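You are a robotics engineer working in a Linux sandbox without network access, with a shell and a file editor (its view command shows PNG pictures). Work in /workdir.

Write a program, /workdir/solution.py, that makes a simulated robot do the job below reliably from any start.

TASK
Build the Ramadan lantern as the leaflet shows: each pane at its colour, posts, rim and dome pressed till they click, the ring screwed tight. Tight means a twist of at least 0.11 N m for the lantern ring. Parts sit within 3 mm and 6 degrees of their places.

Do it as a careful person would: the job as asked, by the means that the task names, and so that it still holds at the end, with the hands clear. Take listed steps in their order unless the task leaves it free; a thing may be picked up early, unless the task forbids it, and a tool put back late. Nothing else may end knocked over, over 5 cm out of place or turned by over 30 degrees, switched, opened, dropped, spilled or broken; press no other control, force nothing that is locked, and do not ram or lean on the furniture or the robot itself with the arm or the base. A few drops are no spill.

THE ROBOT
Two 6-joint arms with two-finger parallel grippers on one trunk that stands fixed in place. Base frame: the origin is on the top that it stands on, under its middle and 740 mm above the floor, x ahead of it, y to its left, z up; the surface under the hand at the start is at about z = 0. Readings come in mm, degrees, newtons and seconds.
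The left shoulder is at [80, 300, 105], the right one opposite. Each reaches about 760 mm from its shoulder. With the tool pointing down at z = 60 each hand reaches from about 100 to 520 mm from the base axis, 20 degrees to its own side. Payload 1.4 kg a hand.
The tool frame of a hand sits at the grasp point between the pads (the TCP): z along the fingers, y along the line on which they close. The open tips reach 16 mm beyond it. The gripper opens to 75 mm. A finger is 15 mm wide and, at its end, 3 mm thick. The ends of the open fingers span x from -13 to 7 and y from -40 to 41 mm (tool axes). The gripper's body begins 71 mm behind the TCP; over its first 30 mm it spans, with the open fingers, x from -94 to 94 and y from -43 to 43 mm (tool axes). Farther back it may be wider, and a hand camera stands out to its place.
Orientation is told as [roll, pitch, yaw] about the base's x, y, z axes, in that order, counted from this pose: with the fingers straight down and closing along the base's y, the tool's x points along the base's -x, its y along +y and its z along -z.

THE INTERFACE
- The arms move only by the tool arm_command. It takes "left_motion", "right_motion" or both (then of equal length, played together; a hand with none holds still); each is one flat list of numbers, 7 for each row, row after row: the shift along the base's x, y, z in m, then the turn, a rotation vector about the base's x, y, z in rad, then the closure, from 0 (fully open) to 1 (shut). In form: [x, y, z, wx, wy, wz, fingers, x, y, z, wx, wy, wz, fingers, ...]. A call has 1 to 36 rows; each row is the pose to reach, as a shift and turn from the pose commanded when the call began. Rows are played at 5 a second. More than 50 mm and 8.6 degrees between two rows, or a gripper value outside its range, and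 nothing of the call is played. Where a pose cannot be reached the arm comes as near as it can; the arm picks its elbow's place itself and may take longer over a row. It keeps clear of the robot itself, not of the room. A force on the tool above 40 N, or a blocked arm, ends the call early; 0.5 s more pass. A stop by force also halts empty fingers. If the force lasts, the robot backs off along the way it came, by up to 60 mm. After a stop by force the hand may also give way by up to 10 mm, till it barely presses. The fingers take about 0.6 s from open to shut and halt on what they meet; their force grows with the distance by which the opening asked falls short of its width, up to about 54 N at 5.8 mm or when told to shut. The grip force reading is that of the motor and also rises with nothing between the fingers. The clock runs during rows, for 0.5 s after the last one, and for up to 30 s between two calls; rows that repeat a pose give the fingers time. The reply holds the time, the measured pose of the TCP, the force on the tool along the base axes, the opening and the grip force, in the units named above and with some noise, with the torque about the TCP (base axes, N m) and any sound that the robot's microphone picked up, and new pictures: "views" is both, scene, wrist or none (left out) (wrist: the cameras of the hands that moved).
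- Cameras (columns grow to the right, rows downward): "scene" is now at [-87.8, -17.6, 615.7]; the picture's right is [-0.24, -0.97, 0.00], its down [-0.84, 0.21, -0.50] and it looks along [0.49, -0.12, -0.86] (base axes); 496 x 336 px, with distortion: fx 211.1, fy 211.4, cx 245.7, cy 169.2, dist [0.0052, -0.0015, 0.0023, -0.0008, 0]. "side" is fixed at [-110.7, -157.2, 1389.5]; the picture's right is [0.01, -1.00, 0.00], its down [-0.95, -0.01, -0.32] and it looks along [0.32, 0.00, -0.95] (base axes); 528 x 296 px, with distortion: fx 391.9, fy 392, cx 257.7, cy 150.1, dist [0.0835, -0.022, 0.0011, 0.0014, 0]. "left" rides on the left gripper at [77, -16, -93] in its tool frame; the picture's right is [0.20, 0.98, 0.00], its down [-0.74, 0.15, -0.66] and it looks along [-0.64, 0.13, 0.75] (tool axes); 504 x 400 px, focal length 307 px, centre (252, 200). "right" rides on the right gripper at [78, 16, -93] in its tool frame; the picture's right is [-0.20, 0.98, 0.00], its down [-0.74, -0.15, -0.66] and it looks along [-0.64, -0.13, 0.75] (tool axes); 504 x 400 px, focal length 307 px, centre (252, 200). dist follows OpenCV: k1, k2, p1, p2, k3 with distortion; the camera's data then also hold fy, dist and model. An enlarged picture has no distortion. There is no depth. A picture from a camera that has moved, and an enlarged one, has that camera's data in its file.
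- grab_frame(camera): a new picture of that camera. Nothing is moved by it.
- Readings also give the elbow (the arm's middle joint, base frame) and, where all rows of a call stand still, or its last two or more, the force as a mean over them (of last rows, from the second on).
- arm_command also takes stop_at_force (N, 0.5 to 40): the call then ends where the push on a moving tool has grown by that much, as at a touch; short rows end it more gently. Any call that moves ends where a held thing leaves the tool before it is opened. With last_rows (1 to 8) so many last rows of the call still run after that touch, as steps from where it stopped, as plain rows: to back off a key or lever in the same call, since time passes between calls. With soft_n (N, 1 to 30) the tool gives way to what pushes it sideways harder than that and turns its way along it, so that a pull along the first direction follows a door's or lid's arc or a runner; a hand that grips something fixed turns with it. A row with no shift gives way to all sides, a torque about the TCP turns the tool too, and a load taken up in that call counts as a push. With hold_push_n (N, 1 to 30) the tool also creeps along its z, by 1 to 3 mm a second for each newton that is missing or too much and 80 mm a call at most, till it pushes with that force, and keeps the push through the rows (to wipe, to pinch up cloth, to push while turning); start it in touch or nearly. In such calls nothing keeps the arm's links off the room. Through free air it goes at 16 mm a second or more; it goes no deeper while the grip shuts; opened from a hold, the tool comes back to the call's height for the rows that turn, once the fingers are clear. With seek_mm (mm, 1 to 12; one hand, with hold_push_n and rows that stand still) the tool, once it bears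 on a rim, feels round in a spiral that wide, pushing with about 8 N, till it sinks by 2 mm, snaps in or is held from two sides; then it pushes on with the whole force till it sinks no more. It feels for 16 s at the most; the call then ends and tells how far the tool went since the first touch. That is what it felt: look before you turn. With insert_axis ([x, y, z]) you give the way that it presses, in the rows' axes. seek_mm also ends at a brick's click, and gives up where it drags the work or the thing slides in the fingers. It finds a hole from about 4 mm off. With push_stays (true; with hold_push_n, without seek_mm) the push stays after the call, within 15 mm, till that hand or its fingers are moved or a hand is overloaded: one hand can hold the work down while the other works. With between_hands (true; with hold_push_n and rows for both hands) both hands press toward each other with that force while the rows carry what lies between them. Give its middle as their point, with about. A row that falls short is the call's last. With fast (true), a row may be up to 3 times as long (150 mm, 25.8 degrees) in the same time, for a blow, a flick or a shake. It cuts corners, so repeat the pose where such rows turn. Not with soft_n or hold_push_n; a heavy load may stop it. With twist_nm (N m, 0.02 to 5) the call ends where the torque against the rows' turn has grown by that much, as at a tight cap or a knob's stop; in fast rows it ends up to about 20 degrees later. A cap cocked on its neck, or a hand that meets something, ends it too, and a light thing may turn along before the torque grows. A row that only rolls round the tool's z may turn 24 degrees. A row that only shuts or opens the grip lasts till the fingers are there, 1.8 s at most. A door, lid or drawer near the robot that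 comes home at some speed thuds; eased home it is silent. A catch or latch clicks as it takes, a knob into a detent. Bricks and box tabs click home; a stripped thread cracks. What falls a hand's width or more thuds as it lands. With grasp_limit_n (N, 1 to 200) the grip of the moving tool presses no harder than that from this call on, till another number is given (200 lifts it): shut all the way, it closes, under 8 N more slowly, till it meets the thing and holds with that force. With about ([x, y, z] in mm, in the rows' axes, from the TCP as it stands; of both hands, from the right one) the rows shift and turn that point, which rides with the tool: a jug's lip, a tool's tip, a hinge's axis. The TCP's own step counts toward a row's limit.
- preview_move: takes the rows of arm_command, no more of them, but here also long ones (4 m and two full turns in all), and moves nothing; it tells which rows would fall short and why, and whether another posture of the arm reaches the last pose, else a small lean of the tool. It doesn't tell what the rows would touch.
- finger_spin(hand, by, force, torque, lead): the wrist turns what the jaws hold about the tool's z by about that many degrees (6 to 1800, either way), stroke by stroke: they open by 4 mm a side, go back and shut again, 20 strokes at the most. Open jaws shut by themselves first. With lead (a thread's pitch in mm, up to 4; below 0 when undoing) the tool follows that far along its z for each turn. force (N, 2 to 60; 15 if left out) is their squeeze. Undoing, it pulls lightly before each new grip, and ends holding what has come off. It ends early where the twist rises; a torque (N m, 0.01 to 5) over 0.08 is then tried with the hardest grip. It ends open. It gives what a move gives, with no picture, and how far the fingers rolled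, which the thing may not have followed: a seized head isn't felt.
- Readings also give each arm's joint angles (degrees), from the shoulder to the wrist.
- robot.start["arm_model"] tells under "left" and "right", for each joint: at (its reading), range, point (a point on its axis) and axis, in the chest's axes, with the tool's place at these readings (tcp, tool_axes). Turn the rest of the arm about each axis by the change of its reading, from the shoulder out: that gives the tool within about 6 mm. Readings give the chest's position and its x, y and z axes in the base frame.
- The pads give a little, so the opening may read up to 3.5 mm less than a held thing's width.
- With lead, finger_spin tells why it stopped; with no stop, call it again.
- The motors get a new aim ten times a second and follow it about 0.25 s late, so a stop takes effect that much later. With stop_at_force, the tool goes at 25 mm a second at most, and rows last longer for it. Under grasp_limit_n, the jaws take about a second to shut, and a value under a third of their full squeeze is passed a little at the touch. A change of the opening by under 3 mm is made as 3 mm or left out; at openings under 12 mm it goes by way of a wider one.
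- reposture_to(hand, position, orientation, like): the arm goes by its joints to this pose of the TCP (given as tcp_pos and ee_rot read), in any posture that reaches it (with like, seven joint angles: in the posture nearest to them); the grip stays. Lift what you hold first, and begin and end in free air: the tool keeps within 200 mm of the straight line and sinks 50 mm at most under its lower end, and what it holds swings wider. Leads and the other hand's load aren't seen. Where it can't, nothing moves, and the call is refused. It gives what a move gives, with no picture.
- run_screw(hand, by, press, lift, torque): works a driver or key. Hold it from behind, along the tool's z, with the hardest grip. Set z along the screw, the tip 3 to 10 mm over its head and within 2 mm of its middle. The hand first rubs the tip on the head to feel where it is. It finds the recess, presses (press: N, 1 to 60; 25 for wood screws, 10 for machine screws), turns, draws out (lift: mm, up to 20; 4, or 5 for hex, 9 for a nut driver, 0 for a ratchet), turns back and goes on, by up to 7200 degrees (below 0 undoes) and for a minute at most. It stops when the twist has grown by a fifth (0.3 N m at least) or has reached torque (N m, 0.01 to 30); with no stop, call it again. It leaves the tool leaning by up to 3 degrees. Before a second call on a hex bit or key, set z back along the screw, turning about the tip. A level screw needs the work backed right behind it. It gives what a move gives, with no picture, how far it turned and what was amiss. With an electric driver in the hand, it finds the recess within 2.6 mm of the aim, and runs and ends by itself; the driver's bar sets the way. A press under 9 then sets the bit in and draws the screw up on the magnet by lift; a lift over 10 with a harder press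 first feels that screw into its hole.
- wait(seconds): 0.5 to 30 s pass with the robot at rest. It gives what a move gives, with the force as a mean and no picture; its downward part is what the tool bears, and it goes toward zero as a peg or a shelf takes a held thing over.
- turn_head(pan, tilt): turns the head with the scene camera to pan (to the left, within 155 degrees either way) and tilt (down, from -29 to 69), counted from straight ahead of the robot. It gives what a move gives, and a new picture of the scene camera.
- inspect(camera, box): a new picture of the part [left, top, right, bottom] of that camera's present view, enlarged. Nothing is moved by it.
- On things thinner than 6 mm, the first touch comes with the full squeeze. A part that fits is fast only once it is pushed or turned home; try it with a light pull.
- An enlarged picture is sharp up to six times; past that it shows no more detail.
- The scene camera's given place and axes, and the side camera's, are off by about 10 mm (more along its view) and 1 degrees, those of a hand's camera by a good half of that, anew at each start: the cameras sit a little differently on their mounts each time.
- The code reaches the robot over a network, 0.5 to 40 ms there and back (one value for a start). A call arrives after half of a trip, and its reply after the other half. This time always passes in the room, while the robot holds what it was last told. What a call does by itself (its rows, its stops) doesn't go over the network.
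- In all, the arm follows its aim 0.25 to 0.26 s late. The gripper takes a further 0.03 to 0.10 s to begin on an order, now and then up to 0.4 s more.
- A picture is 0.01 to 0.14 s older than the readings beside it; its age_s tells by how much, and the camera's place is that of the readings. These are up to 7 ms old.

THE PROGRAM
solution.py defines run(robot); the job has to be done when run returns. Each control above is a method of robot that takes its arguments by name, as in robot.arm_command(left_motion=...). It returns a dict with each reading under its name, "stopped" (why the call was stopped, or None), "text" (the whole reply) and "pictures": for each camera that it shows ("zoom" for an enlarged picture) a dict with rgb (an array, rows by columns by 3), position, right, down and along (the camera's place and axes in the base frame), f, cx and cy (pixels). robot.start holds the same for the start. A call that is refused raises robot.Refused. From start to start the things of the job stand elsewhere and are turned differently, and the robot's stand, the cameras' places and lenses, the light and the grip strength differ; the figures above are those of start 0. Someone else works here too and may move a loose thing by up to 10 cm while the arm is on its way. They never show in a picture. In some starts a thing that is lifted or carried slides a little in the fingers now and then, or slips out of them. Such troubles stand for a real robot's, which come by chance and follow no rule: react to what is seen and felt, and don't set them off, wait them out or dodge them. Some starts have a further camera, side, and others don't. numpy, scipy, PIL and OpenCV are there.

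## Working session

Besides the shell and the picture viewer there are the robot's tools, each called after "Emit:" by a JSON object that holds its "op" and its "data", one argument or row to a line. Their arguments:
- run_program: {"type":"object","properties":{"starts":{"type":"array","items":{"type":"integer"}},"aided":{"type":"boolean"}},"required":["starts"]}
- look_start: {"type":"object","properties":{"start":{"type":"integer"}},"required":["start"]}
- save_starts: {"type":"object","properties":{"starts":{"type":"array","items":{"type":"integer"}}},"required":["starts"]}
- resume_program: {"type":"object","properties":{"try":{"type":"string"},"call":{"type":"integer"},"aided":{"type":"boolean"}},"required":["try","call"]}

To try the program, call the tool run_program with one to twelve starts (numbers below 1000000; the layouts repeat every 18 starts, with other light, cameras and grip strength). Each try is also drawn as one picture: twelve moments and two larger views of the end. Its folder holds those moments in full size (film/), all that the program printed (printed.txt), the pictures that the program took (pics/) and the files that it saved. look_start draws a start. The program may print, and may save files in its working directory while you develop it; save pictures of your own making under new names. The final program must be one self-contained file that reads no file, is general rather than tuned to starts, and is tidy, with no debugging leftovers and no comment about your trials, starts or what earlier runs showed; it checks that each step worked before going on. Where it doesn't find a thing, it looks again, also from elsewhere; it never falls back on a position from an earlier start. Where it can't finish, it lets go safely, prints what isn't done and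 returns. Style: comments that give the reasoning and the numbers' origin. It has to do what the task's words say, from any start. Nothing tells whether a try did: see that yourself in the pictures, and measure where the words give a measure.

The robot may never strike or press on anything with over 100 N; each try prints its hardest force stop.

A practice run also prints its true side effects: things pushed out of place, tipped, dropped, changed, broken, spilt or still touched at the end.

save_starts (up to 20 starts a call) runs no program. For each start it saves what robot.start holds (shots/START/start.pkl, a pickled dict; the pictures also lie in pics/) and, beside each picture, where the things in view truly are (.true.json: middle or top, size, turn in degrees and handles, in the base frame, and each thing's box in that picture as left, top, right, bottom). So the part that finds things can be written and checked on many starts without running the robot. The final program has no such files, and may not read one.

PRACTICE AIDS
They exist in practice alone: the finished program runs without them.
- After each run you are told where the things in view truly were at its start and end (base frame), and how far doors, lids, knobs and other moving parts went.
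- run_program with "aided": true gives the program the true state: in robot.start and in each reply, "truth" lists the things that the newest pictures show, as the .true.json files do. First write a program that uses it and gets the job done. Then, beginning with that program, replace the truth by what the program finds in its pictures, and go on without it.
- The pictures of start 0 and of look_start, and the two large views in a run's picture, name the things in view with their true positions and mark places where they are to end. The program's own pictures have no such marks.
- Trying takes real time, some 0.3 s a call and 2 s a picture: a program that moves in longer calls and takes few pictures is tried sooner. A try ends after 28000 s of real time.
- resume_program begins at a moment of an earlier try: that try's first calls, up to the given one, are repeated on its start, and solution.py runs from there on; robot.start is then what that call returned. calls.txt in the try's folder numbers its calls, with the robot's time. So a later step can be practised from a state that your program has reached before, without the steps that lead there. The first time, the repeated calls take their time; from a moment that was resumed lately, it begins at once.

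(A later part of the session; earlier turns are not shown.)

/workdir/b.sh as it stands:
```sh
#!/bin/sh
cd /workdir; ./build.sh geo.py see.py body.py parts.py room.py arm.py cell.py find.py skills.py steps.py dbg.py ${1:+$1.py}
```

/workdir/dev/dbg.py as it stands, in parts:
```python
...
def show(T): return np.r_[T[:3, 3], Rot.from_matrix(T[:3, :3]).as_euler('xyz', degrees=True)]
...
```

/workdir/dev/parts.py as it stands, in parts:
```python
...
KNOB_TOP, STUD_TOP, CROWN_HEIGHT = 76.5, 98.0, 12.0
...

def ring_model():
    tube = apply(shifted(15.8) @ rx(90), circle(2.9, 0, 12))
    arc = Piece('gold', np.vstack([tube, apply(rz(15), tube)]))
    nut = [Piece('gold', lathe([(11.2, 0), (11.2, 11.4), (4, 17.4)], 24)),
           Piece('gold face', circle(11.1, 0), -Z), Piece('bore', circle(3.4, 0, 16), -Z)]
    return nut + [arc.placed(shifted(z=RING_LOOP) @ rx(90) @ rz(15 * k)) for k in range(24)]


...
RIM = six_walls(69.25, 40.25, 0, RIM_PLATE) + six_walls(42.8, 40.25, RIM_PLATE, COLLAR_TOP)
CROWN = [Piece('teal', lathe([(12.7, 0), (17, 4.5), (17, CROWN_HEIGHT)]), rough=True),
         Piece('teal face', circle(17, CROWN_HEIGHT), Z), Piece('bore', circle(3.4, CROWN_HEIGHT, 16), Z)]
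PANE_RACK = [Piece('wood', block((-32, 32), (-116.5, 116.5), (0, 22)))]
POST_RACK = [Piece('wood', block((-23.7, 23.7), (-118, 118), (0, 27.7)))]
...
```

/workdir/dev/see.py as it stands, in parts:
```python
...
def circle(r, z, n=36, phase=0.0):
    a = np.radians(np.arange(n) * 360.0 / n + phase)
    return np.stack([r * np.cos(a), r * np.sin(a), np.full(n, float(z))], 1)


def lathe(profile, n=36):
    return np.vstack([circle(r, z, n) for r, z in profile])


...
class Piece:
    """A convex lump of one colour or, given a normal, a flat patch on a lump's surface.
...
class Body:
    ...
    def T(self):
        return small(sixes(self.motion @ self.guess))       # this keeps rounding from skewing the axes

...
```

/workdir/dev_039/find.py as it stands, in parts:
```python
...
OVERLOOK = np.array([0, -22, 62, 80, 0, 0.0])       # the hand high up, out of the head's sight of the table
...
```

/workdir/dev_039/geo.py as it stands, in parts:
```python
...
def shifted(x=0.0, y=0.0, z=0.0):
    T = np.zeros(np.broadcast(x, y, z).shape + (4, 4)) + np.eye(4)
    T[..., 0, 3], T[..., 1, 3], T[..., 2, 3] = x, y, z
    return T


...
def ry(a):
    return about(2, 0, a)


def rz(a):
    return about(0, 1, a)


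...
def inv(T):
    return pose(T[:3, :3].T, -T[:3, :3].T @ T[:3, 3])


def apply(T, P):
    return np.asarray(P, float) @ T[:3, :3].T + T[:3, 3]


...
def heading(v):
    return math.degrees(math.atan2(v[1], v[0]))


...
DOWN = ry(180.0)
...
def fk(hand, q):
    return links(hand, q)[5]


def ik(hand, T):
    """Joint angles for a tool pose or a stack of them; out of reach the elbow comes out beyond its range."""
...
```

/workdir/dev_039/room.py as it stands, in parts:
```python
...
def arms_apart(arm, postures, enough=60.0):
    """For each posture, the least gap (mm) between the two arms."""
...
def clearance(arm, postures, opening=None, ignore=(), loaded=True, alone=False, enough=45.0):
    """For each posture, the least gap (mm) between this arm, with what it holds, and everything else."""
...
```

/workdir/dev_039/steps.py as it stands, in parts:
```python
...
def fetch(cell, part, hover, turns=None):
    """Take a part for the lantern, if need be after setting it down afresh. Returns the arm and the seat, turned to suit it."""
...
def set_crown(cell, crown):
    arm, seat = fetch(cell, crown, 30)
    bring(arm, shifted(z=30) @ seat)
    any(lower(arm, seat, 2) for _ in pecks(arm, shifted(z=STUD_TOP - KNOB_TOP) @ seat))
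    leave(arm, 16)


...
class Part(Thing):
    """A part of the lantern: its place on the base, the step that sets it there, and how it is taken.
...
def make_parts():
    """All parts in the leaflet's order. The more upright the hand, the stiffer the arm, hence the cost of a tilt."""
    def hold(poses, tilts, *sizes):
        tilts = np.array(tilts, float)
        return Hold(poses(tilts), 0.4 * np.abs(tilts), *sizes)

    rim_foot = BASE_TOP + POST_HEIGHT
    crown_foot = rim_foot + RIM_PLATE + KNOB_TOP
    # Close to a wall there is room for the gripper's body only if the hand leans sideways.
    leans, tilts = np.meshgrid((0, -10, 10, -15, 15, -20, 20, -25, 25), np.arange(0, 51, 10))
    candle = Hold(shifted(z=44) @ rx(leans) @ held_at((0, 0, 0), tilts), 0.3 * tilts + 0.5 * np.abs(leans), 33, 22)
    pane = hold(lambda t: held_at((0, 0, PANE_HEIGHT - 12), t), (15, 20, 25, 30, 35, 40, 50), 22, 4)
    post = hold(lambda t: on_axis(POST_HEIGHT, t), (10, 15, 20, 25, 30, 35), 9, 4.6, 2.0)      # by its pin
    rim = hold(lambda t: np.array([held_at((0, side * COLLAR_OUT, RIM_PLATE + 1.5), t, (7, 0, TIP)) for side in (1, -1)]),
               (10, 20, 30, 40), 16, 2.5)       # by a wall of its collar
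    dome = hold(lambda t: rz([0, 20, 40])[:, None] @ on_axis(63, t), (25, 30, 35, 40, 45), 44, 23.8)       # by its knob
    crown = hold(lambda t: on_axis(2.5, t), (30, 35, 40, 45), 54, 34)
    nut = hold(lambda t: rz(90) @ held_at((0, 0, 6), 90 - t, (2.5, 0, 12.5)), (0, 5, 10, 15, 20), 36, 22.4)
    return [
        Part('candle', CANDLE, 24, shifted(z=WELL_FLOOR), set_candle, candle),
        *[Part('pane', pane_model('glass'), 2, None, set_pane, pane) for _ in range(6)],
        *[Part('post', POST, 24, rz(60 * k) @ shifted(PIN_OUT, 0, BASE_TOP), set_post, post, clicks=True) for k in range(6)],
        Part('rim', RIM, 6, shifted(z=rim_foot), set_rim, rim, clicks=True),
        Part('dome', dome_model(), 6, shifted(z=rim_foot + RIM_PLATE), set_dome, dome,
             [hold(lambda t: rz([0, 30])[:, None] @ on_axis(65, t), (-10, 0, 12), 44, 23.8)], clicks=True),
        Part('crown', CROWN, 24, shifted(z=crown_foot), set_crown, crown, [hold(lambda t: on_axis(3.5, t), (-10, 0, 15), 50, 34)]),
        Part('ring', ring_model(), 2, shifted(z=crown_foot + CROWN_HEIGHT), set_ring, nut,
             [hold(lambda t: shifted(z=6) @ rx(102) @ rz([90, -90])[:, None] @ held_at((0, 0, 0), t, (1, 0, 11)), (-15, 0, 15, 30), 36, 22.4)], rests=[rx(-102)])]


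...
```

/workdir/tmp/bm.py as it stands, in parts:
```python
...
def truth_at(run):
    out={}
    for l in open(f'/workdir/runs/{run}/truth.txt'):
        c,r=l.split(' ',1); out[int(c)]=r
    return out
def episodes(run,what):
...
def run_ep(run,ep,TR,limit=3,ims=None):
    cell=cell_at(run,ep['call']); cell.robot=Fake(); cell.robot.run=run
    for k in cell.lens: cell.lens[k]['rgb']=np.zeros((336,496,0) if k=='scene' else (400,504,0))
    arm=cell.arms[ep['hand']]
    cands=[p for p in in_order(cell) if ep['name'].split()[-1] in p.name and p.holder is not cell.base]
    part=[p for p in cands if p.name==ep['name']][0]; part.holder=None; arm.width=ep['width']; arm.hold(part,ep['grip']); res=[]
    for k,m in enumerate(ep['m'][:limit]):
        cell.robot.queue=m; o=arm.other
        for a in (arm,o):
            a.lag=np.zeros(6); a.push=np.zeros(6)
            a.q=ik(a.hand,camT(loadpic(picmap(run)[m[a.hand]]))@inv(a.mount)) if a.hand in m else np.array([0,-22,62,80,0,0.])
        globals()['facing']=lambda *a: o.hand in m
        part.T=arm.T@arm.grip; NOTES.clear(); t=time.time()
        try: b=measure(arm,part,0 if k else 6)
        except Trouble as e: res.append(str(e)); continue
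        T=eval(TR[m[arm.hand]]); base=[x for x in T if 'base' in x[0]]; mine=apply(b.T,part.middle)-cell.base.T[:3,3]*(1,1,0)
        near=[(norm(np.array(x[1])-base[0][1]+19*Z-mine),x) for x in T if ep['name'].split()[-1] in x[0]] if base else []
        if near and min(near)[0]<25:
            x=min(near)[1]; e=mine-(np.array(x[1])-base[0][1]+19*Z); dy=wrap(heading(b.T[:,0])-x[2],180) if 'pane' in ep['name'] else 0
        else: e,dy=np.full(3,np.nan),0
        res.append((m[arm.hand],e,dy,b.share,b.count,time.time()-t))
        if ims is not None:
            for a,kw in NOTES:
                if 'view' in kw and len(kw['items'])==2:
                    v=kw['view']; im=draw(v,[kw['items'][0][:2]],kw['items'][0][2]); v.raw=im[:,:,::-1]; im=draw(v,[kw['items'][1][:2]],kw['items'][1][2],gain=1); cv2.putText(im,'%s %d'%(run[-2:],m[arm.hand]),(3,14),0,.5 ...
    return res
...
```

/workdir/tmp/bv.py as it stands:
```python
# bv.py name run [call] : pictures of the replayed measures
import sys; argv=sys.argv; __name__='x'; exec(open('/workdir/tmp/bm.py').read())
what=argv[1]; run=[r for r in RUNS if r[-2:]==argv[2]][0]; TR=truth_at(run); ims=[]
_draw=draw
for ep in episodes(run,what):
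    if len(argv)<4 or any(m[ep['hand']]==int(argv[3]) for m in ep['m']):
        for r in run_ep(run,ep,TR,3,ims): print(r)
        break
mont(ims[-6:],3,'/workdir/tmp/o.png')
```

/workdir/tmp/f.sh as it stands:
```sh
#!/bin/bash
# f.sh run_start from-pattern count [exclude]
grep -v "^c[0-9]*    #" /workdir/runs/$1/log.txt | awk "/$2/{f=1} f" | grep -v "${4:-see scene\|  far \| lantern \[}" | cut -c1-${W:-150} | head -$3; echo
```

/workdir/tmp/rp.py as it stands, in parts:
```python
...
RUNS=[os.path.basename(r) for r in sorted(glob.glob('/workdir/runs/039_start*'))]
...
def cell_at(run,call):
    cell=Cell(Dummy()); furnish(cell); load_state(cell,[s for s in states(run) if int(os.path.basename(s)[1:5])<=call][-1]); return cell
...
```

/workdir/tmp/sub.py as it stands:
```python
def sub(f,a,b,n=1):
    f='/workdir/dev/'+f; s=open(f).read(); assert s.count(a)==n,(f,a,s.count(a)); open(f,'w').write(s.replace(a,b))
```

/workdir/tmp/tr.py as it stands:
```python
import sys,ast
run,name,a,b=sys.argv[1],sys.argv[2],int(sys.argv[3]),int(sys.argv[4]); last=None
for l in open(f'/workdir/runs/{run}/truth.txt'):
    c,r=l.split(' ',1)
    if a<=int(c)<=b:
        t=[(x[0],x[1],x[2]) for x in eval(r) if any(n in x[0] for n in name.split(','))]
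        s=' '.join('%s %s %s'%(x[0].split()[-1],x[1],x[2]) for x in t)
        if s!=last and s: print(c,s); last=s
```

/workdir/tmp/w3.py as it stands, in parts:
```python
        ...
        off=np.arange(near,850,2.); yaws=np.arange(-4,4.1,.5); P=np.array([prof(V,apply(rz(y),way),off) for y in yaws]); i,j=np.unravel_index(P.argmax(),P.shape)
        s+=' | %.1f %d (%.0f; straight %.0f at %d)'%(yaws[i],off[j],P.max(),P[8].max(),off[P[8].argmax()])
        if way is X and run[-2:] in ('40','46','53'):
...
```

View /workdir/tmp/o.png

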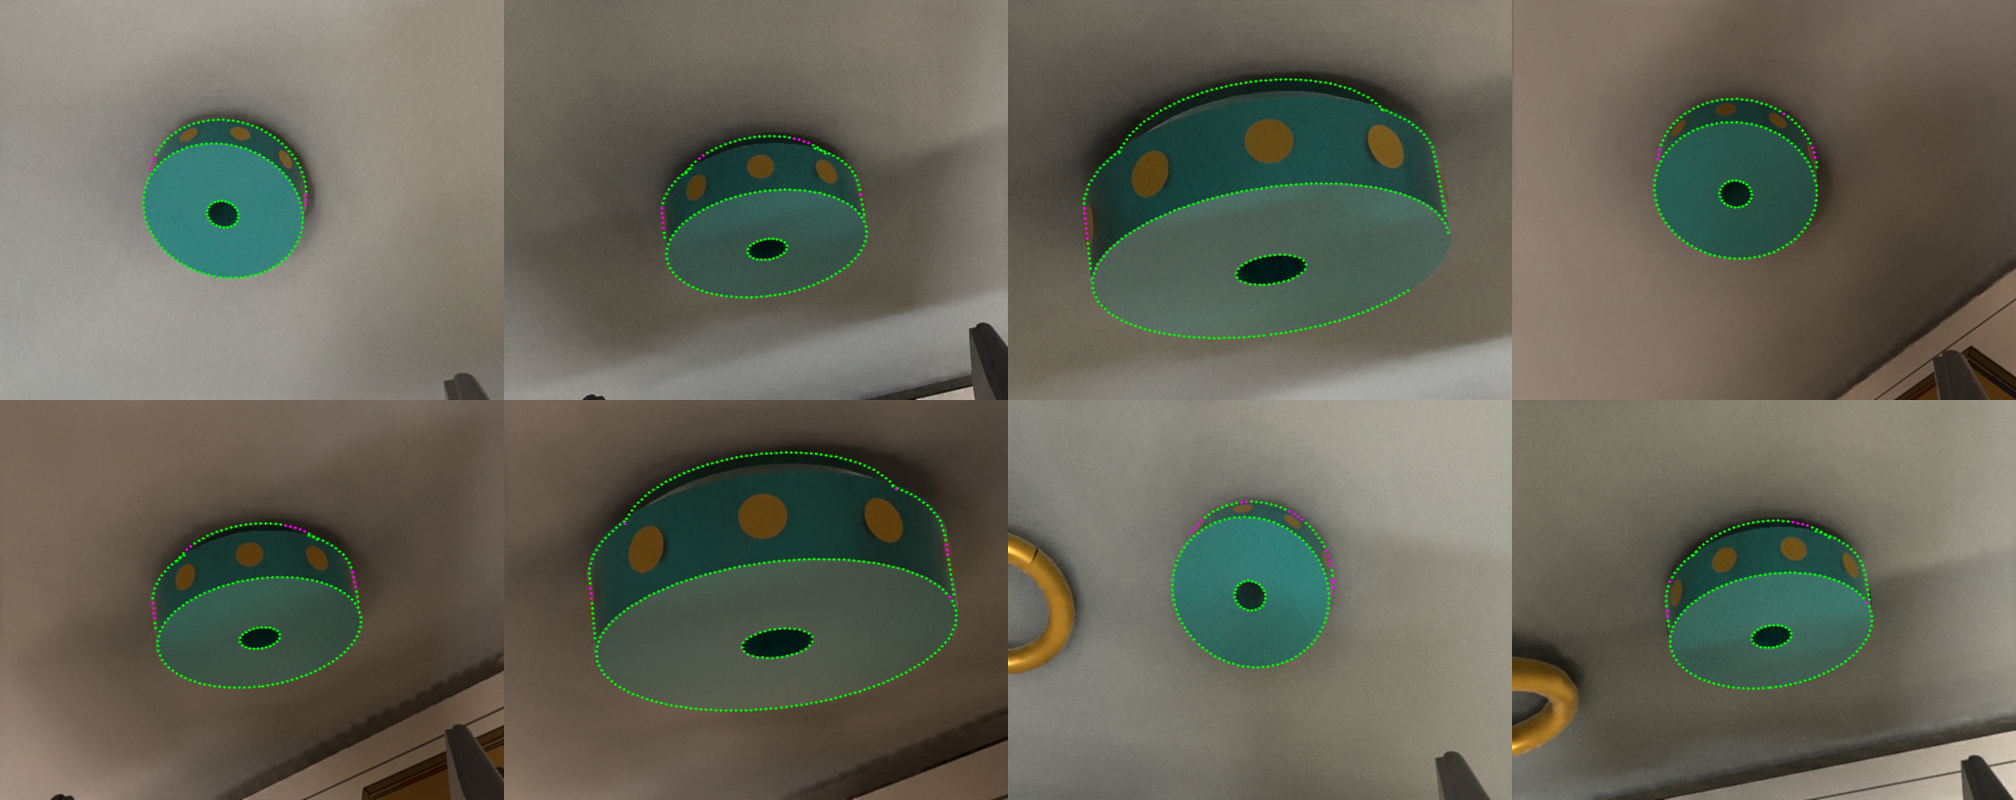

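```bash
cd /workdir && python3 - <<'EOF'
s=open('tmp/bm.py').read()
s=s.replace("mine=apply(b.T,part.middle)-cell.base.T[:3,3]*(1,1,0)","mine=apply(rz(heading(cell.base.T[:,0]))@inv(cell.base.T)@b.T,part.middle)")
s=s.replace("res=[]\n","res=[]; exec(os.environ.get('MOD',''),globals(),locals())\n")
open('tmp/bm.py','w').write(s)
EOF
cat > tmp/cr2.py <<'EOF'
import sys; __name__='x'; exec(open('/workdir/tmp/bm.py').read())
for R in (0,17,16.6,16.3):
    if R: CROWN[:]=[Piece('teal', lathe([(13, 1.5), (R, 4), (R, CROWN_HEIGHT)])), Piece('teal', lathe([(13.5, 0), (13.5, 1.5)])),Piece('teal face', circle(R, CROWN_HEIGHT), Z),CROWN[-1]]
    for run in RUNS:
        for ep in episodes(run,'crown'):
            print(R,run[-2:],' | '.join('%s s%.2f %d'%(r[1].round(1),r[3],r[4]) for r in run_ep(run,ep,truth_at(run),4)))
EOF
python3 tmp/cr2.py
```

```text
0 36 [ 0.  -0.7  1.2] s0.90 72 | [ 0.  -0.4  0.9] s0.85 72
0 43 [-2.3 -2.1  2. ] s0.84 51 | [-2.2 -2.8  2.3] s0.85 60 | [-2.  -2.4  1.9] s0.73 51 | [-1.  -1.7  2.2] s0.72 51
0 53 [-1.1 -0.9  1.5] s0.96 64 | [-0.8 -1.1  1.2] s0.94 67
17 36 [ 0.  -0.9  1.3] s0.89 108 | [-0.  -0.6  1. ] s0.84 113
17 43 [0.  0.5 1.2] s0.77 93 | [ 0.1 -0.4  1.2] s0.81 114 | [-0.1 -0.5  1. ] s0.76 105 | [1.  0.4 1.4] s0.75 105
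17 53 [-0.7 -0.2  1.1] s0.91 117 | [-0.1 -0.3  0.9] s0.89 122
16.6 36 [ 0.1 -0.4  1.2] s0.81 101 | [-0.  -0.1  0.8] s0.76 103
16.6 43 [-0.6 -0.5  1.3] s0.78 93 | [ 0.1 -0.5  1.2] s0.79 110 | [0.3 0.  0.8] s0.74 102 | [1.  0.2 1.4] s0.74 103
16.6 53 [-0.4  0.2  1. ] s0.88 117 | [0.1 0.  0.9] s0.88 119
16.3 36 [0.1 0.  1. ] s0.79 98 | [0.1 0.4 0.7] s0.72 99
16.3 43 [0.5 1.  1.1] s0.76 92 | [0.9 0.6 1. ] s0.77 109 | [0.6 0.3 0.8] s0.70 97 | [1.4 0.6 1.3] s0.72 101
16.3 53 [-0.3  0.5  1. ] s0.85 114 | [0.3 0.2 0.8] s0.84 115
```

```bash
cd /workdir && python3 - <<'EOF'
import sys; sys.path.insert(0,'tmp')
from sub import sub
sub('parts.py','''CROWN = [Piece('teal', lathe([(12.7, 0), (17, 4.5), (17, CROWN_HEIGHT)]), rough=True),
         Piece('teal face', circle(17, CROWN_HEIGHT), Z), Piece('bore', circle(3.4, CROWN_HEIGHT, 16), Z)]
''','')
sub('parts.py','''def ring_model():''','''def crown_model(on_table):
    """On the table its sides are lost in its own shadow, and only the top is good to measure by."""
    return [Piece('teal', lathe(profile), rough=on_table) for profile in ([(13.5, 0), (13.5, 1.5)], [(13, 1.5), (17, 4), (17, CROWN_HEIGHT)])] \\
        + [Piece('teal face', circle(17, CROWN_HEIGHT), Z), Piece('bore', circle(3.4, CROWN_HEIGHT, 16), Z)]


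def ring_model():''')
sub('steps.py',"Part('crown', CROWN,","Part('crown', crown_model(True),")
sub('steps.py','''    arm, seat = fetch(cell, crown, 30)
''','''    arm, seat = fetch(cell, crown, 30)
    crown.model = crown_model(False)
''')
EOF
grep -n CROWN dev/sim.py | head -3; python3 tmp/bv.py ring 53;  tmp/f.sh 039_start53 "set_part ring 0" 400 "see scene\|  far \| lantern \[\|TEXT\|held" | cut -c1-130 | head -75
```

```text
(914, array([nan, nan, nan]), 0, 0.731404958677686, 177, 2.9724199771881104)
(917, array([nan, nan, nan]), 0, 0.7292576419213974, 167, 1.3423426151275635)
(923, array([nan, nan, nan]), 0, 0.49038461538461536, 102, 1.3450517654418945)
c858 ===== set_part ring 0 1186.00 
c860 grasp ring -inf 
c862 see right ring [344.5 -365.3 13.3 -102.3 -0 -38.2] [-2.5 1.2 -5.1 -0.3 -2.1 -0.5] 0.79 269 #396@862
c862 grasp ring -inf 
c862 grasp ring 39.71 right [0 -11 4.7 0 78 90.] [-4.4 14.3 112.3 53.6 -0.3 56.2] 
c864 see right ring [345.2 -365.2 14.5 -102.4 -0.2 -38.1] [0.49 -1.29 0.22 -0.08 -0.05 -0.2] 0.81 276 #397@864
c864 grasp ring 40.85 right [0 -11 4.7 0 78 90.] [-4.3 14.2 112.1 53.7 -0.5 56.2] 
c866 see right ring [344.9 -365.6 12.9 -102 -0 -38.5] [0.03 1.67 -0.14 0.42 0.3 0.25] 0.88 278 #398@866
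c868 see right ring [345.1 -365.7 12.4 -101.9 0 -38.6] [0.2 0.41 0.1 0.15 0.16 0.11] 0.86 368 #399@868
c869 at grasp [0.37 0.38 -0.63 0.12 0.05 -0.3] 
c870 closed 21.00 49.80 
c871 lifted 21.00 
c877 see right ring [286.5 -274.3 14.3 -101.7 -2.2 -91.2] [-0.72 -1.04 0.1 0.3 1.6 -1.96] 0.85 275 #400@877
c877 grasp ring 37.21 right [-0 -12.5 8.5 -90 90 0.] [5.5 18 110.4 63.5 -0.8 -7.] 
c879 see right ring [285.6 -274.9 13.5 -101.8 -3.1 -91.] [0.63 0.96 -0.69 -0.14 0.03 -0.83] 0.85 276 #401@879
c879 grasp ring 36.12 right [-0 -12.5 8.5 -90 90 0.] [5.9 18.1 110.5 63.5 -1.6 -7.4] 
c881 see right ring [285.4 -274.4 14.6 -102 -3 -90.9] [-0.47 -0.98 -0.41 -0.13 -0.1 0.05] 0.88 276 #402@881
c883 see right ring [285 -274.9 14 -102.2 -3.1 -90.9] [0.51 0.62 -0.27 -0.21 -0.03 -0.07] 0.89 323 #403@883
c885 at grasp [-0.79 0.65 -0.2 0.22 -0.4 -0.09] 
c886 closed 21.00 50.10 
c887 ===== set_part ring 1 1230.80 
c900 candidate ring 0.57 0.74 180 
c902 grasp ring 31.29 right [-0 -12.5 8.5 -90 90 0.] [3.4 19.9 108.1 63.9 1.4 -6.7] 
c904 see right ring [291.8 -276.1 14.4 -102.1 -1.7 -92.7] [0.9 -0.3 -3.9 -0.1 -0.3 -1.8] 0.86 290 #407@904
c904 grasp ring 34.60 right [-0 -12.5 8.5 -90 90 0.] [4.4 19.4 108.7 64.2 -0.2 -7.3] 
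c906 see right ring [290.8 -275.7 14.3 -102.3 -2.4 -92.4] [-0.42 0.33 -0.89 -0.13 -0.2 -0.78] 0.90 314 #408@906
c908 see right ring [290.8 -275.6 14 -102.2 -3 -92.] [-0.08 0.24 0.01 0.07 -0.25 -0.61] 0.90 335 #409@908
c909 at grasp [-0.28 0.04 0.23 0.03 -0.07 -0.02] 
c910 closed 21.00 50.40 
c911 lifted 21.00 
c911 range 97.50 95.00 
c913 watch 0 51 [0.62 0.06 -0.78] 1.84 0.75 
c920 hover 1.73 [-0.4 -0.66 -1.34 -0.06 -0.07 -0.08] 
c924 on stud [0.2 -0.6 6.6 0.4 0.2 -0.] [0.5 -0.2 4.4] 
c928 turned [1.4 -1.3 9.2 0.5 0.1 -80.2] 
c932 pulled -0.34 [0.6 0.2 6.3 -0.2 -0.9 -80.6] [3.2 1.3 -4.6] 
c937 LEFT ring [-0.5 1.6 -0.1 0.8 -0.5 -8.1] 0.76 336 
c937 range right [182.5 125.] 
c942 stroke 0 6.42 47.67 95.17 4.80 [1.3 1.16 -0.73] 
c943    end 0.41 0.06 [1 0 0.1] 4.70 False 
c947 stroke 1 6.16 -47.19 90.31 36.60 [2.5 -0 1.3] 
c948    end 0.66 0.04 [-0.1 -1 -0.4] 36.60 False 
c952 stroke 2 5.91 -136.83 90.67 5.00 [2.3 0.8 0.1] 
c953    end 0.64 0.07 [0.4 -1.7 0.1] 4.90 False 
c959 stroke 3 5.71 132.08 89.58 36.60 [1.45 -0.39 -0.3] 
c960    end 0.05 0.06 [-0.3 -2.1 0.1] 36.60 False 
c964 stroke 4 5.46 42.38 89.88 4.60 [1.09 0.11 -0.25] 
c965    end 0.33 0.08 [1.6 -1.1 0.5] 4.60 False 
c969 stroke 5 5.21 -47.22 90.28 36.60 [1.56 -0.18 0.82] 
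c970    end -0.05 0.08 [0.8 -2.3 0.] 36.60 False 
c976 stroke 6 4.95 -140.17 87.33 4.70 [1.1 0.87 1.] 
c977    end 0.26 0.03 [2 -1.5 -0.3] 4.70 False 
c980 stroke 7 4.71 -227.24 90.26 36.60 [1.76 -0.32 0.52] 
c981    end 0.23 0.05 [1 -1.7 -0.3] 36.60 False 
c984 stroke 8 4.46 -317.27 90.23 4.60 [1.59 0.3 -0.91] 
c985    end 0.33 0.07 [2 -1.8 0.6] 4.60 False 
c990 stroke 9 6.89 -48.05 89.45 36.60 [1.43 0.13 1.48] 
c991    end 0.05 0.09 [2.6 -1.5 0.1] 36.60 False 
c995 stroke 10 6.64 -137.33 90.17 4.80 [1.37 -0.08 0.21] 
c996    end 0.43 0.07 [0.1 -1.6 0.9] 4.70 False 
c1000 stroke 11 6.39 -227.16 90.34 36.60 [1.6 0.2 0.41] 
c1001    end 0.17 0.09 [1.4 -2.2 -0.3] 36.60 False 
c1007 stroke 12 3.53 40.92 88.42 4.60 [0.49 0.36 -0.3] 
c1008    end 0.57 0.06 [1.4 -2.5 0.8] 4.60 False 
c1011 stroke 13 3.29 -46.93 90.57 36.60 [1.2 -0.03 0.38] 
c1012    end 0.47 0.09 [0.7 -1.9 -0.3] 36.60 False 
c1015 stroke 14 3.04 -137.03 90.47 4.70 [0.84 0.83 0.94] 
c1016    end 0.59 0.06 [0 -0.7 -0.2] 4.70 False 
c1021 stroke 15 5.35 132.27 89.77 36.60 [1.69 0.34 -0.06] 
c1022    end 0.33 0.06 [1.1 -0.4 0.5] 36.60 False 
c1026 stroke 16 5.10 42.80 90.30 4.60 [1.43 0.23 -0.62] 
c1027    end 0.28 0.10 [3.1 0.7 -0.2] 4.60 False 
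c1031 stroke 17 4.85 -47.37 90.13 36.60 [1.82 0.03 -0.17] 
c1032    end 0.32 0.08 [1.7 -1.7 -0.2] 36.60 False 
c1037 stroke 18 2.43 -140.10 87.40 4.60 [0.83 -0.02 0.1] 
```

View /workdir/tmp/o.png

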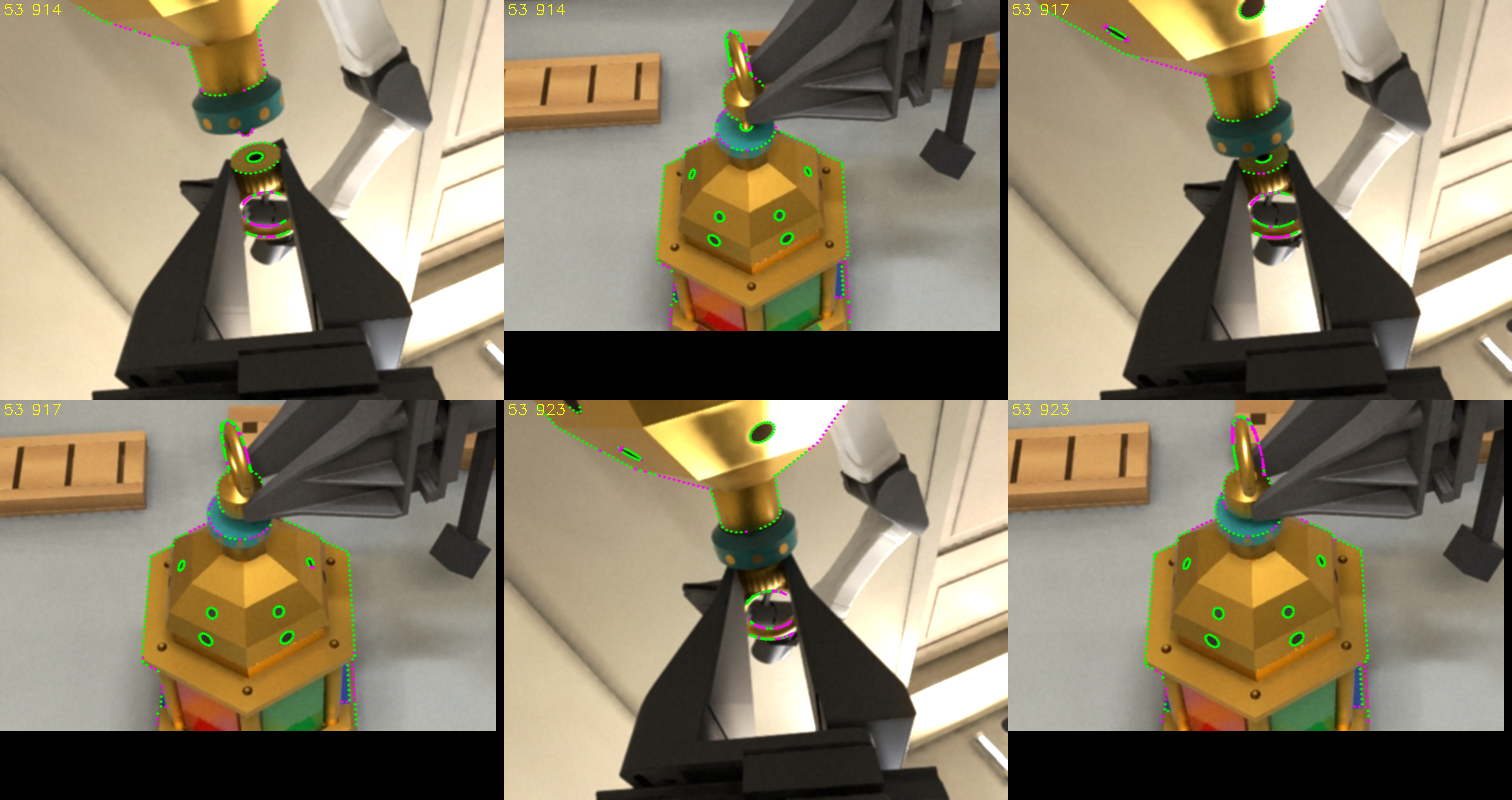

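```bash
cd /workdir && grep -n "left the tool" runs/039_start*/log.txt | cut -c1-120; sed -n '884,890p' runs/039_start53/calls.txt | cut -c1-200; grep -h "^c88[5-9]\|^c89[0-9]" runs/039_start53/log.txt | cut -c1-200 | head; grep -l "left the tool" runs/0*/log.txt runs/0*/printed.txt 2>/dev/null; grep -h "thud" runs/0*/log.txt | head
```

```text
runs/039_start49/log.txt:1284:c1123   TEXT ['heard: thud', 'stopped in row 9 (left hand): the held thing left the tool; 
runs/039_start49/log.txt:1285:c1123 TROUBLE post the left arm fell short: stopped in row 9 (left hand): the held thing l
runs/039_start53/log.txt:1365:c887   TEXT ['stops so far: 1', 'stopped in row 7 (right hand): the held thing left the to
runs/039_start53/log.txt:1366:c887 TROUBLE ring the right arm fell short: stopped in row 7 (right hand): the held thing 
884 1227.0 s arm_command
885 1228.2 s arm_command
886 1229.1 s arm_command
887 1230.8 s arm_command
888 1231.8 s arm_command
889 1234.3 s arm_command
890 1239.1 s arm_command
c885   TEXT ['stops so far: 1'] 
c885 at grasp [-0.79 0.65 -0.2 0.22 -0.4 -0.09] 
c886   TEXT ['stops so far: 1'] 
c886 closed 21.00 50.10 
c887   TEXT ['stops so far: 1', 'stopped in row 7 (right hand): the held thing left the tool; the commanded pose is now the measured one'] 
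c887 TROUBLE ring the right arm fell short: stopped in row 7 (right hand): the held thing left the tool; the commanded pose is now the measured one follow:925 < line:968 < grab:1543 < fetch:1984 < set
c887 ===== set_part ring 1 1230.80 
c888   TEXT ['stops so far: 1'] 
c889   TEXT ['stops so far: 1'] 
c890   TEXT ['stops so far: 1'] 
runs/021_start12/log.txt
runs/037_start12/log.txt
runs/039_start49/log.txt
runs/039_start53/log.txt
runs/021_start12/printed.txt
runs/037_start12/printed.txt
runs/039_start49/printed.txt
runs/039_start53/printed.txt
c1123   TEXT ['heard: thud', 'stopped in row 9 (left hand): the held thing left the tool; the commanded pose is now the measured one'] 
```

```bash
cd /workdir && sed -n '1270,1290p' runs/039_start49/log.txt | grep -v "^c[0-9]*    #" | cut -c1-140; python3 tmp/tr.py 039_start49 post 1110 1135 | cut -c1-220 | tail -4; grep -B4 "left the tool" runs/021_start12/log.txt runs/037_start12/log.txt | cut -c1-170 | head -20; grep -h "^c[0-9]* held 0" runs/039_start*/log.txt | awk '{gsub(/[\[\]]/," "); if ($4*$4+$6*$6>9) print $1,$4,$5,$6,$7,$8,$9,$10}' | head -20
```

```text
c1111   far scene [-2.4 1.2 -1.3] 0.86 151 
c1111 held 0 [0.65 0.68 -0.64] [-0.71 -0.19 0.4] 0.38 36 rel [-58.4 -0.7 43.2 0.4 -0.5 -59.9] 
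c1113 hover 3.01 [0.49 -0.27 0.37 -0.06 0.04 -0.16] 
c1114 lantern [-0.08 -0.11 0.24] [-0.05 -0.03 -0.] 0.74 247 
c1115   far scene [-2.3 1.1 -1.] 0.84 150 
c1115 held 0 [0.46 -0.01 0.1] [0.26 0.02 -0.13] 0.38 37 rel [-57.4 -1.3 41.5 -0.3 0.2 -60.1] 
c1117 hover 1.74 [-1.31 -0.88 -0.45 -0.26 0.08 0.15] 
c1118 peck [0 0.] 2.84 [-0.2 -0.6 -2.8 0.1 -0.1 0.] [1 0.1 1.] 
c1119 press 12 False [-18.4 -12.2 -17.9 -2.3 3.7 0.7] [-0.4 0.1 -0.5] 2.70 
c1120 press 24 False [-46.5 -38.1 -47.8 -7.2 9.6 0.9] [0.2 -0.5 0.4] 2.70 
c1123   TEXT ['heard: thud', 'stopped in row 9 (left hand): the held thing left the tool; the commanded pose is now the measured one'] 
c1123 TROUBLE post the left arm fell short: stopped in row 9 (left hand): the held thing left the tool; the commanded pose is now the measur
c1123 ===== set_part post 3 1485.70 
c1126 see scene base [186.1 -1.3 1.2 -1 0.3 -65.6] [-2.6 0.7 0.1 -0.4 0.5 -0.2] 0.64 248 #480@1126
c1128 lantern [-2.3 1.3 -1.2] [0.4 0.6 -0.04] 0.86 280 
c1129   far scene [0.04 0.22 -0.77] 0.84 179 
c1129 held 0 [-1.1 0.5 -2.] [0.39 -0.41 -0.07] 0.30 17 rel [-54.5 0 29 0.8 -1.2 -60.] 
1121 post [204.0, -53.0, 79.0] -155.0 post [236.0, -8.0, 79.0] 179.0 post [213.0, 43.0, 79.0] -121.0 post [128.0, 57.0, 43.0] 171.0 post [125.0, 3.0, 79.0] -21.0 post [148.0, -48.0, 79.0] -40.0
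1122 post [204.0, -53.0, 79.0] -155.0 post [236.0, -8.0, 79.0] 179.0 post [213.0, 43.0, 79.0] -121.0 post [134.0, 48.0, 106.0] 171.0 post [125.0, 3.0, 79.0] -21.0 post [148.0, -48.0, 79.0] -40.0
1123 post [204.0, -53.0, 79.0] -155.0 post [236.0, -8.0, 79.0] 179.0 post [213.0, 43.0, 79.0] -121.0 post [32.0, 49.0, 9.0] 23.0 post [125.0, 3.0, 79.0] -21.0 post [148.0, -48.0, 79.0] -40.0
1124 post [204.0, -53.0, 79.0] -155.0 post [236.0, -8.0, 79.0] 179.0 post [213.0, 43.0, 79.0] -121.0 post [29.0, 48.0, 5.0] -145.0 post [125.0, 3.0, 79.0] -21.0 post [148.0, -48.0, 79.0] -40.0
runs/021_start12/log.txt-c76 drag [240.91 -21.2 5.78 -3.65 -3.52 -67.31] 7.42 [-0.05 11.42 4.3 -1.67 0.93 -0.05] 49.30 [2.9, -7.7, -0.7] 
runs/021_start12/log.txt-c77 drag [243.17 -1.85 6.1 -3.14 -0.92 -68.97] 13.28 [-3.53 1.8 -1.46 2.05 -1.25 0.34] 49.00 [-1.4, -8.8, 0.8] 
runs/021_start12/log.txt-c78 drag [236.16 -13.56 6.95 -4.17 -0.62 -66.38] 8.96 [-1.8 -2.62 1.12 0.68 0.2 0.22] 49.00 [2.1, 4.9, 0.5] 
runs/021_start12/log.txt-c79 drag [240.01 -9.51 6.12 -3.89 -0.45 -66.29] 7.42 [ 3.83 -1.49 3.11 -0.36 1.18 -0.12] 49.00 [-3.7, 2.0, -2.7] 
runs/021_start12/log.txt:c80   TEXT stopped in row 5 (right hand): the held thing left the tool; the commanded pose is now the measured one ['stopped in row 5 (right hand
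--
runs/037_start12/log.txt-c948 held [-0.41 -0.08 0.1 ] [ 0.09 0.2 -0.21] 0.42 84 rel [ -0.52 0.1 216.76 -1.42 0.03 22.43] 
runs/037_start12/log.txt-c948    #13
runs/037_start12/log.txt-c948    #14
runs/037_start12/log.txt-c948 SPIN -0.59 [-0.52 0.1 1.36 -1.42 0.03 22.43] 
runs/037_start12/log.txt:c949   TEXT stopped in row 3 (right hand): the held thing left the tool; the commanded pose is now the measured one ['stopped in row 3 (right han
c177 2.4 -0.2 3. -0.49 -1.33 -0.66 0.83
c617 -3.6 -0.3 3.8 -0.48 -0.55 -0.39 0.87
c769 0.8 -0.3 3.2 0.14 0.64 -0.23 0.92
c992 3.1 1.6 3.3 -0.72 0.09 -0.09 0.89
c1043 -2.8 -0.1 2.5 0.43 -1.32 -0.29 0.92
c1120 1.5 2.2 -3.2 -2.5 1.7 -2.4 0.92
c1153 -0.6 -0.9 3.1 1.3 -0.8 -2.6 0.88
c1249 -0.3 0 -4.5 -0.43 -0.02 1.66 0.87
c146 1.8 0 2.8 0.18 -1.17 -0.05 0.71
c159 -1 1 3.6 0.06 0.07 0.64 0.83
c164 -0.7 0.3 5.4 0.3 0.2 3.2 0.77
c200 -0.8 0.7 3.1 0.3 -0.1 2.4 0.71
c205 1 -0.1 6.1 0.2 0.1 -3.2 0.63
c224 -0.8 -0.1 3.1 0.48 -0.73 -0.1 0.73
c237 -1.1 0 3. 0.3 -0.1 2.1 0.73
c242 -0.7 0.7 5.1 0.03 0.06 0.51 0.76
c273 -1 0.7 3.2 0.2 -0.1 -2.3 0.71
c278 -0.3 1.2 4.8 0.1 0.2 2.2 0.74
c308 -0.9 0.1 2.9 0.22 0.06 0.04 0.79
c201 -2.1 -0.4 2.7 -0.39 -1.2 -0.24 0.89
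```

```bash
cd /workdir && grep -h "other arm" runs/039_start*/log.txt | cut -c1-220 | awk 'NR==1||NR==5||NR==20'; grep -c "other arm" runs/039_start*/log.txt | grep -v ":0"; grep -h "heard" runs/039_start*/log.txt | sed 's/.*\(heard[^]]*\).*/\1/' | cut -d"'" -f1 | sort | uniq -c; grep -h -A1 "pop" runs/039_start43/log.txt | cut -c1-150 | head; python3 - <<'EOF'
exec(open('/workdir/tmp/rp.py').read())
print(show(fk('left',OVERLOOK)), ik('left', shifted(230, 300, 240) @ ry(-25) @ DOWN))
cell=cell_at('039_start42',2000); r,l=cell.right,cell.left
l.held=r.held=None
q=ik('right',shifted(220,139,60)@rz(69)@ry(-20)@DOWN); print(q)
for p in (ik('left', shifted(230, 300, 240) @ ry(-25) @ DOWN),OVERLOOK,[15,-22,62,80,0,0],[0,-40,62,80,0,0],[0,-30,45,85,0,0]):
    l.q=np.array(p,float); print(np.array(p),show(fk('left',p))[:3],arms_apart(r,q[None],200.),clearance(l,l.q,alone=True))
EOF
```

```text
c79   TEXT ['right hand out of reach, approached as far as the arm can: row 7 (row 7: the arm would meet the other arm; short by 3.0 mm and 0.0 degrees)'] 
c83   TEXT ['right hand out of reach, approached as far as the arm can: row 2 (row 2: the arm would meet the other arm; short by 5.0 mm and 0.0 degrees)'] 
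c122   TEXT ['right hand out of reach, approached as far as the arm can: row 1 (row 1: the arm would meet the other arm; short by 14.0 mm and 2.0 degrees)'] 
runs/039_start42/log.txt:31
      1 heard: pop
     50 heard: snap
      1 heard: snap, snap
      1 heard: thud
c617   TEXT ['heard: pop', 'stops so far: 1'] 
c618   TEXT ['stops so far: 1'] 
[278.73 300.   417.77 180.    60.   180.  ] [  0.   -27.76  98.42  84.34  -0.     0.  ]
[70.01 35.9  71.95 52.15 -0.34 -0.95]
[  0.   -27.76  98.42  84.34  -0.     0.  ] [230. 300. 240.] [30.79] [36.11]
[  0. -22.  62.  80.   0.   0.] [278.73 300.   417.77] [91.13] [45.]
[ 15 -22  62  80   0   0] [271.28 356.61 417.77] [92.74] [3.28]
[  0 -40  62  80   0   0] [172.35 300.   463.87] [91.13] [45.]
[  0 -30  45  85   0   0] [182.46 300.   500.75] [91.13] [45.]
```

```bash
cd /workdir && time python3 tmp/w3.py | sed 's/; straight/;/g' | cut -c1-150; grep -h "leant" runs/039_start*/log.txt | sed 's/.*up to \([0-9]*\) N.*/\1/' | sort -n | uniq -c | tr '\n' ';'
```

```text
36 | -0.5 556 (39; 31 at 556) | 0.0 426 (81; 81 at 426) | -1.5 694 (19; 15 at 702)
37 | -1.0 548 (54; 38 at 546) | 0.0 428 (83; 83 at 428) | -2.5 688 (24; 20 at 702)
39 | 1.0 554 (35; 33 at 552) | 1.5 682 (7; 7 at 690) | 1.0 500 (56; 53 at 494)
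40 | 1.0 558 (49; 32 at 558) | 2.5 426 (72; 59 at 438) | 1.0 696 (28; 24 at 690)
41 | -3.0 566 (49; 21 at 568) | -2.0 432 (83; 74 at 420) | -2.5 698 (25; 18 at 712)
42 | -0.5 554 (53; 48 at 556) | 1.0 418 (79; 76 at 424) | -0.5 706 (9; 8 at 708)
43 | -0.5 556 (49; 43 at 558) | 1.0 422 (81; 77 at 428) | -1.0 698 (30; 29 at 706)
45 | -4.0 560 (45; 15 at 566) | -2.5 428 (81; 64 at 412) | -3.0 700 (13; 7 at 712)
46 | 0.0 548 (48; 48 at 548) | 0.5 478 (66; 65 at 480) | 0.0 652 (23; 23 at 652)
49 | 0.0 506 (46; 46 at 506) | 1.0 474 (70; 68 at 480) | 0.0 654 (24; 24 at 654)
51 | 0.5 552 (48; 42 at 552) | 1.5 474 (69; 64 at 482) | 0.5 654 (14; 13 at 652)
53 | 0.5 552 (46; 46 at 552) | 1.0 426 (82; 79 at 432) | 0.0 702 (19; 19 at 702)
      1 4;      3 5;      2 6;      3 7;      2 8;      5 9;      4 10;      3 11;      4 12;      2 13;      1 14;      2 15;      1 16;      1 17;      1 19;      1 21;      1 22;      3 27;      3 28;      2 31;      2 32;      1 33;      6 34;      2 36;      1 37;
real	0m23.248s
user	0m23.266s
sys	0m0.134s
```

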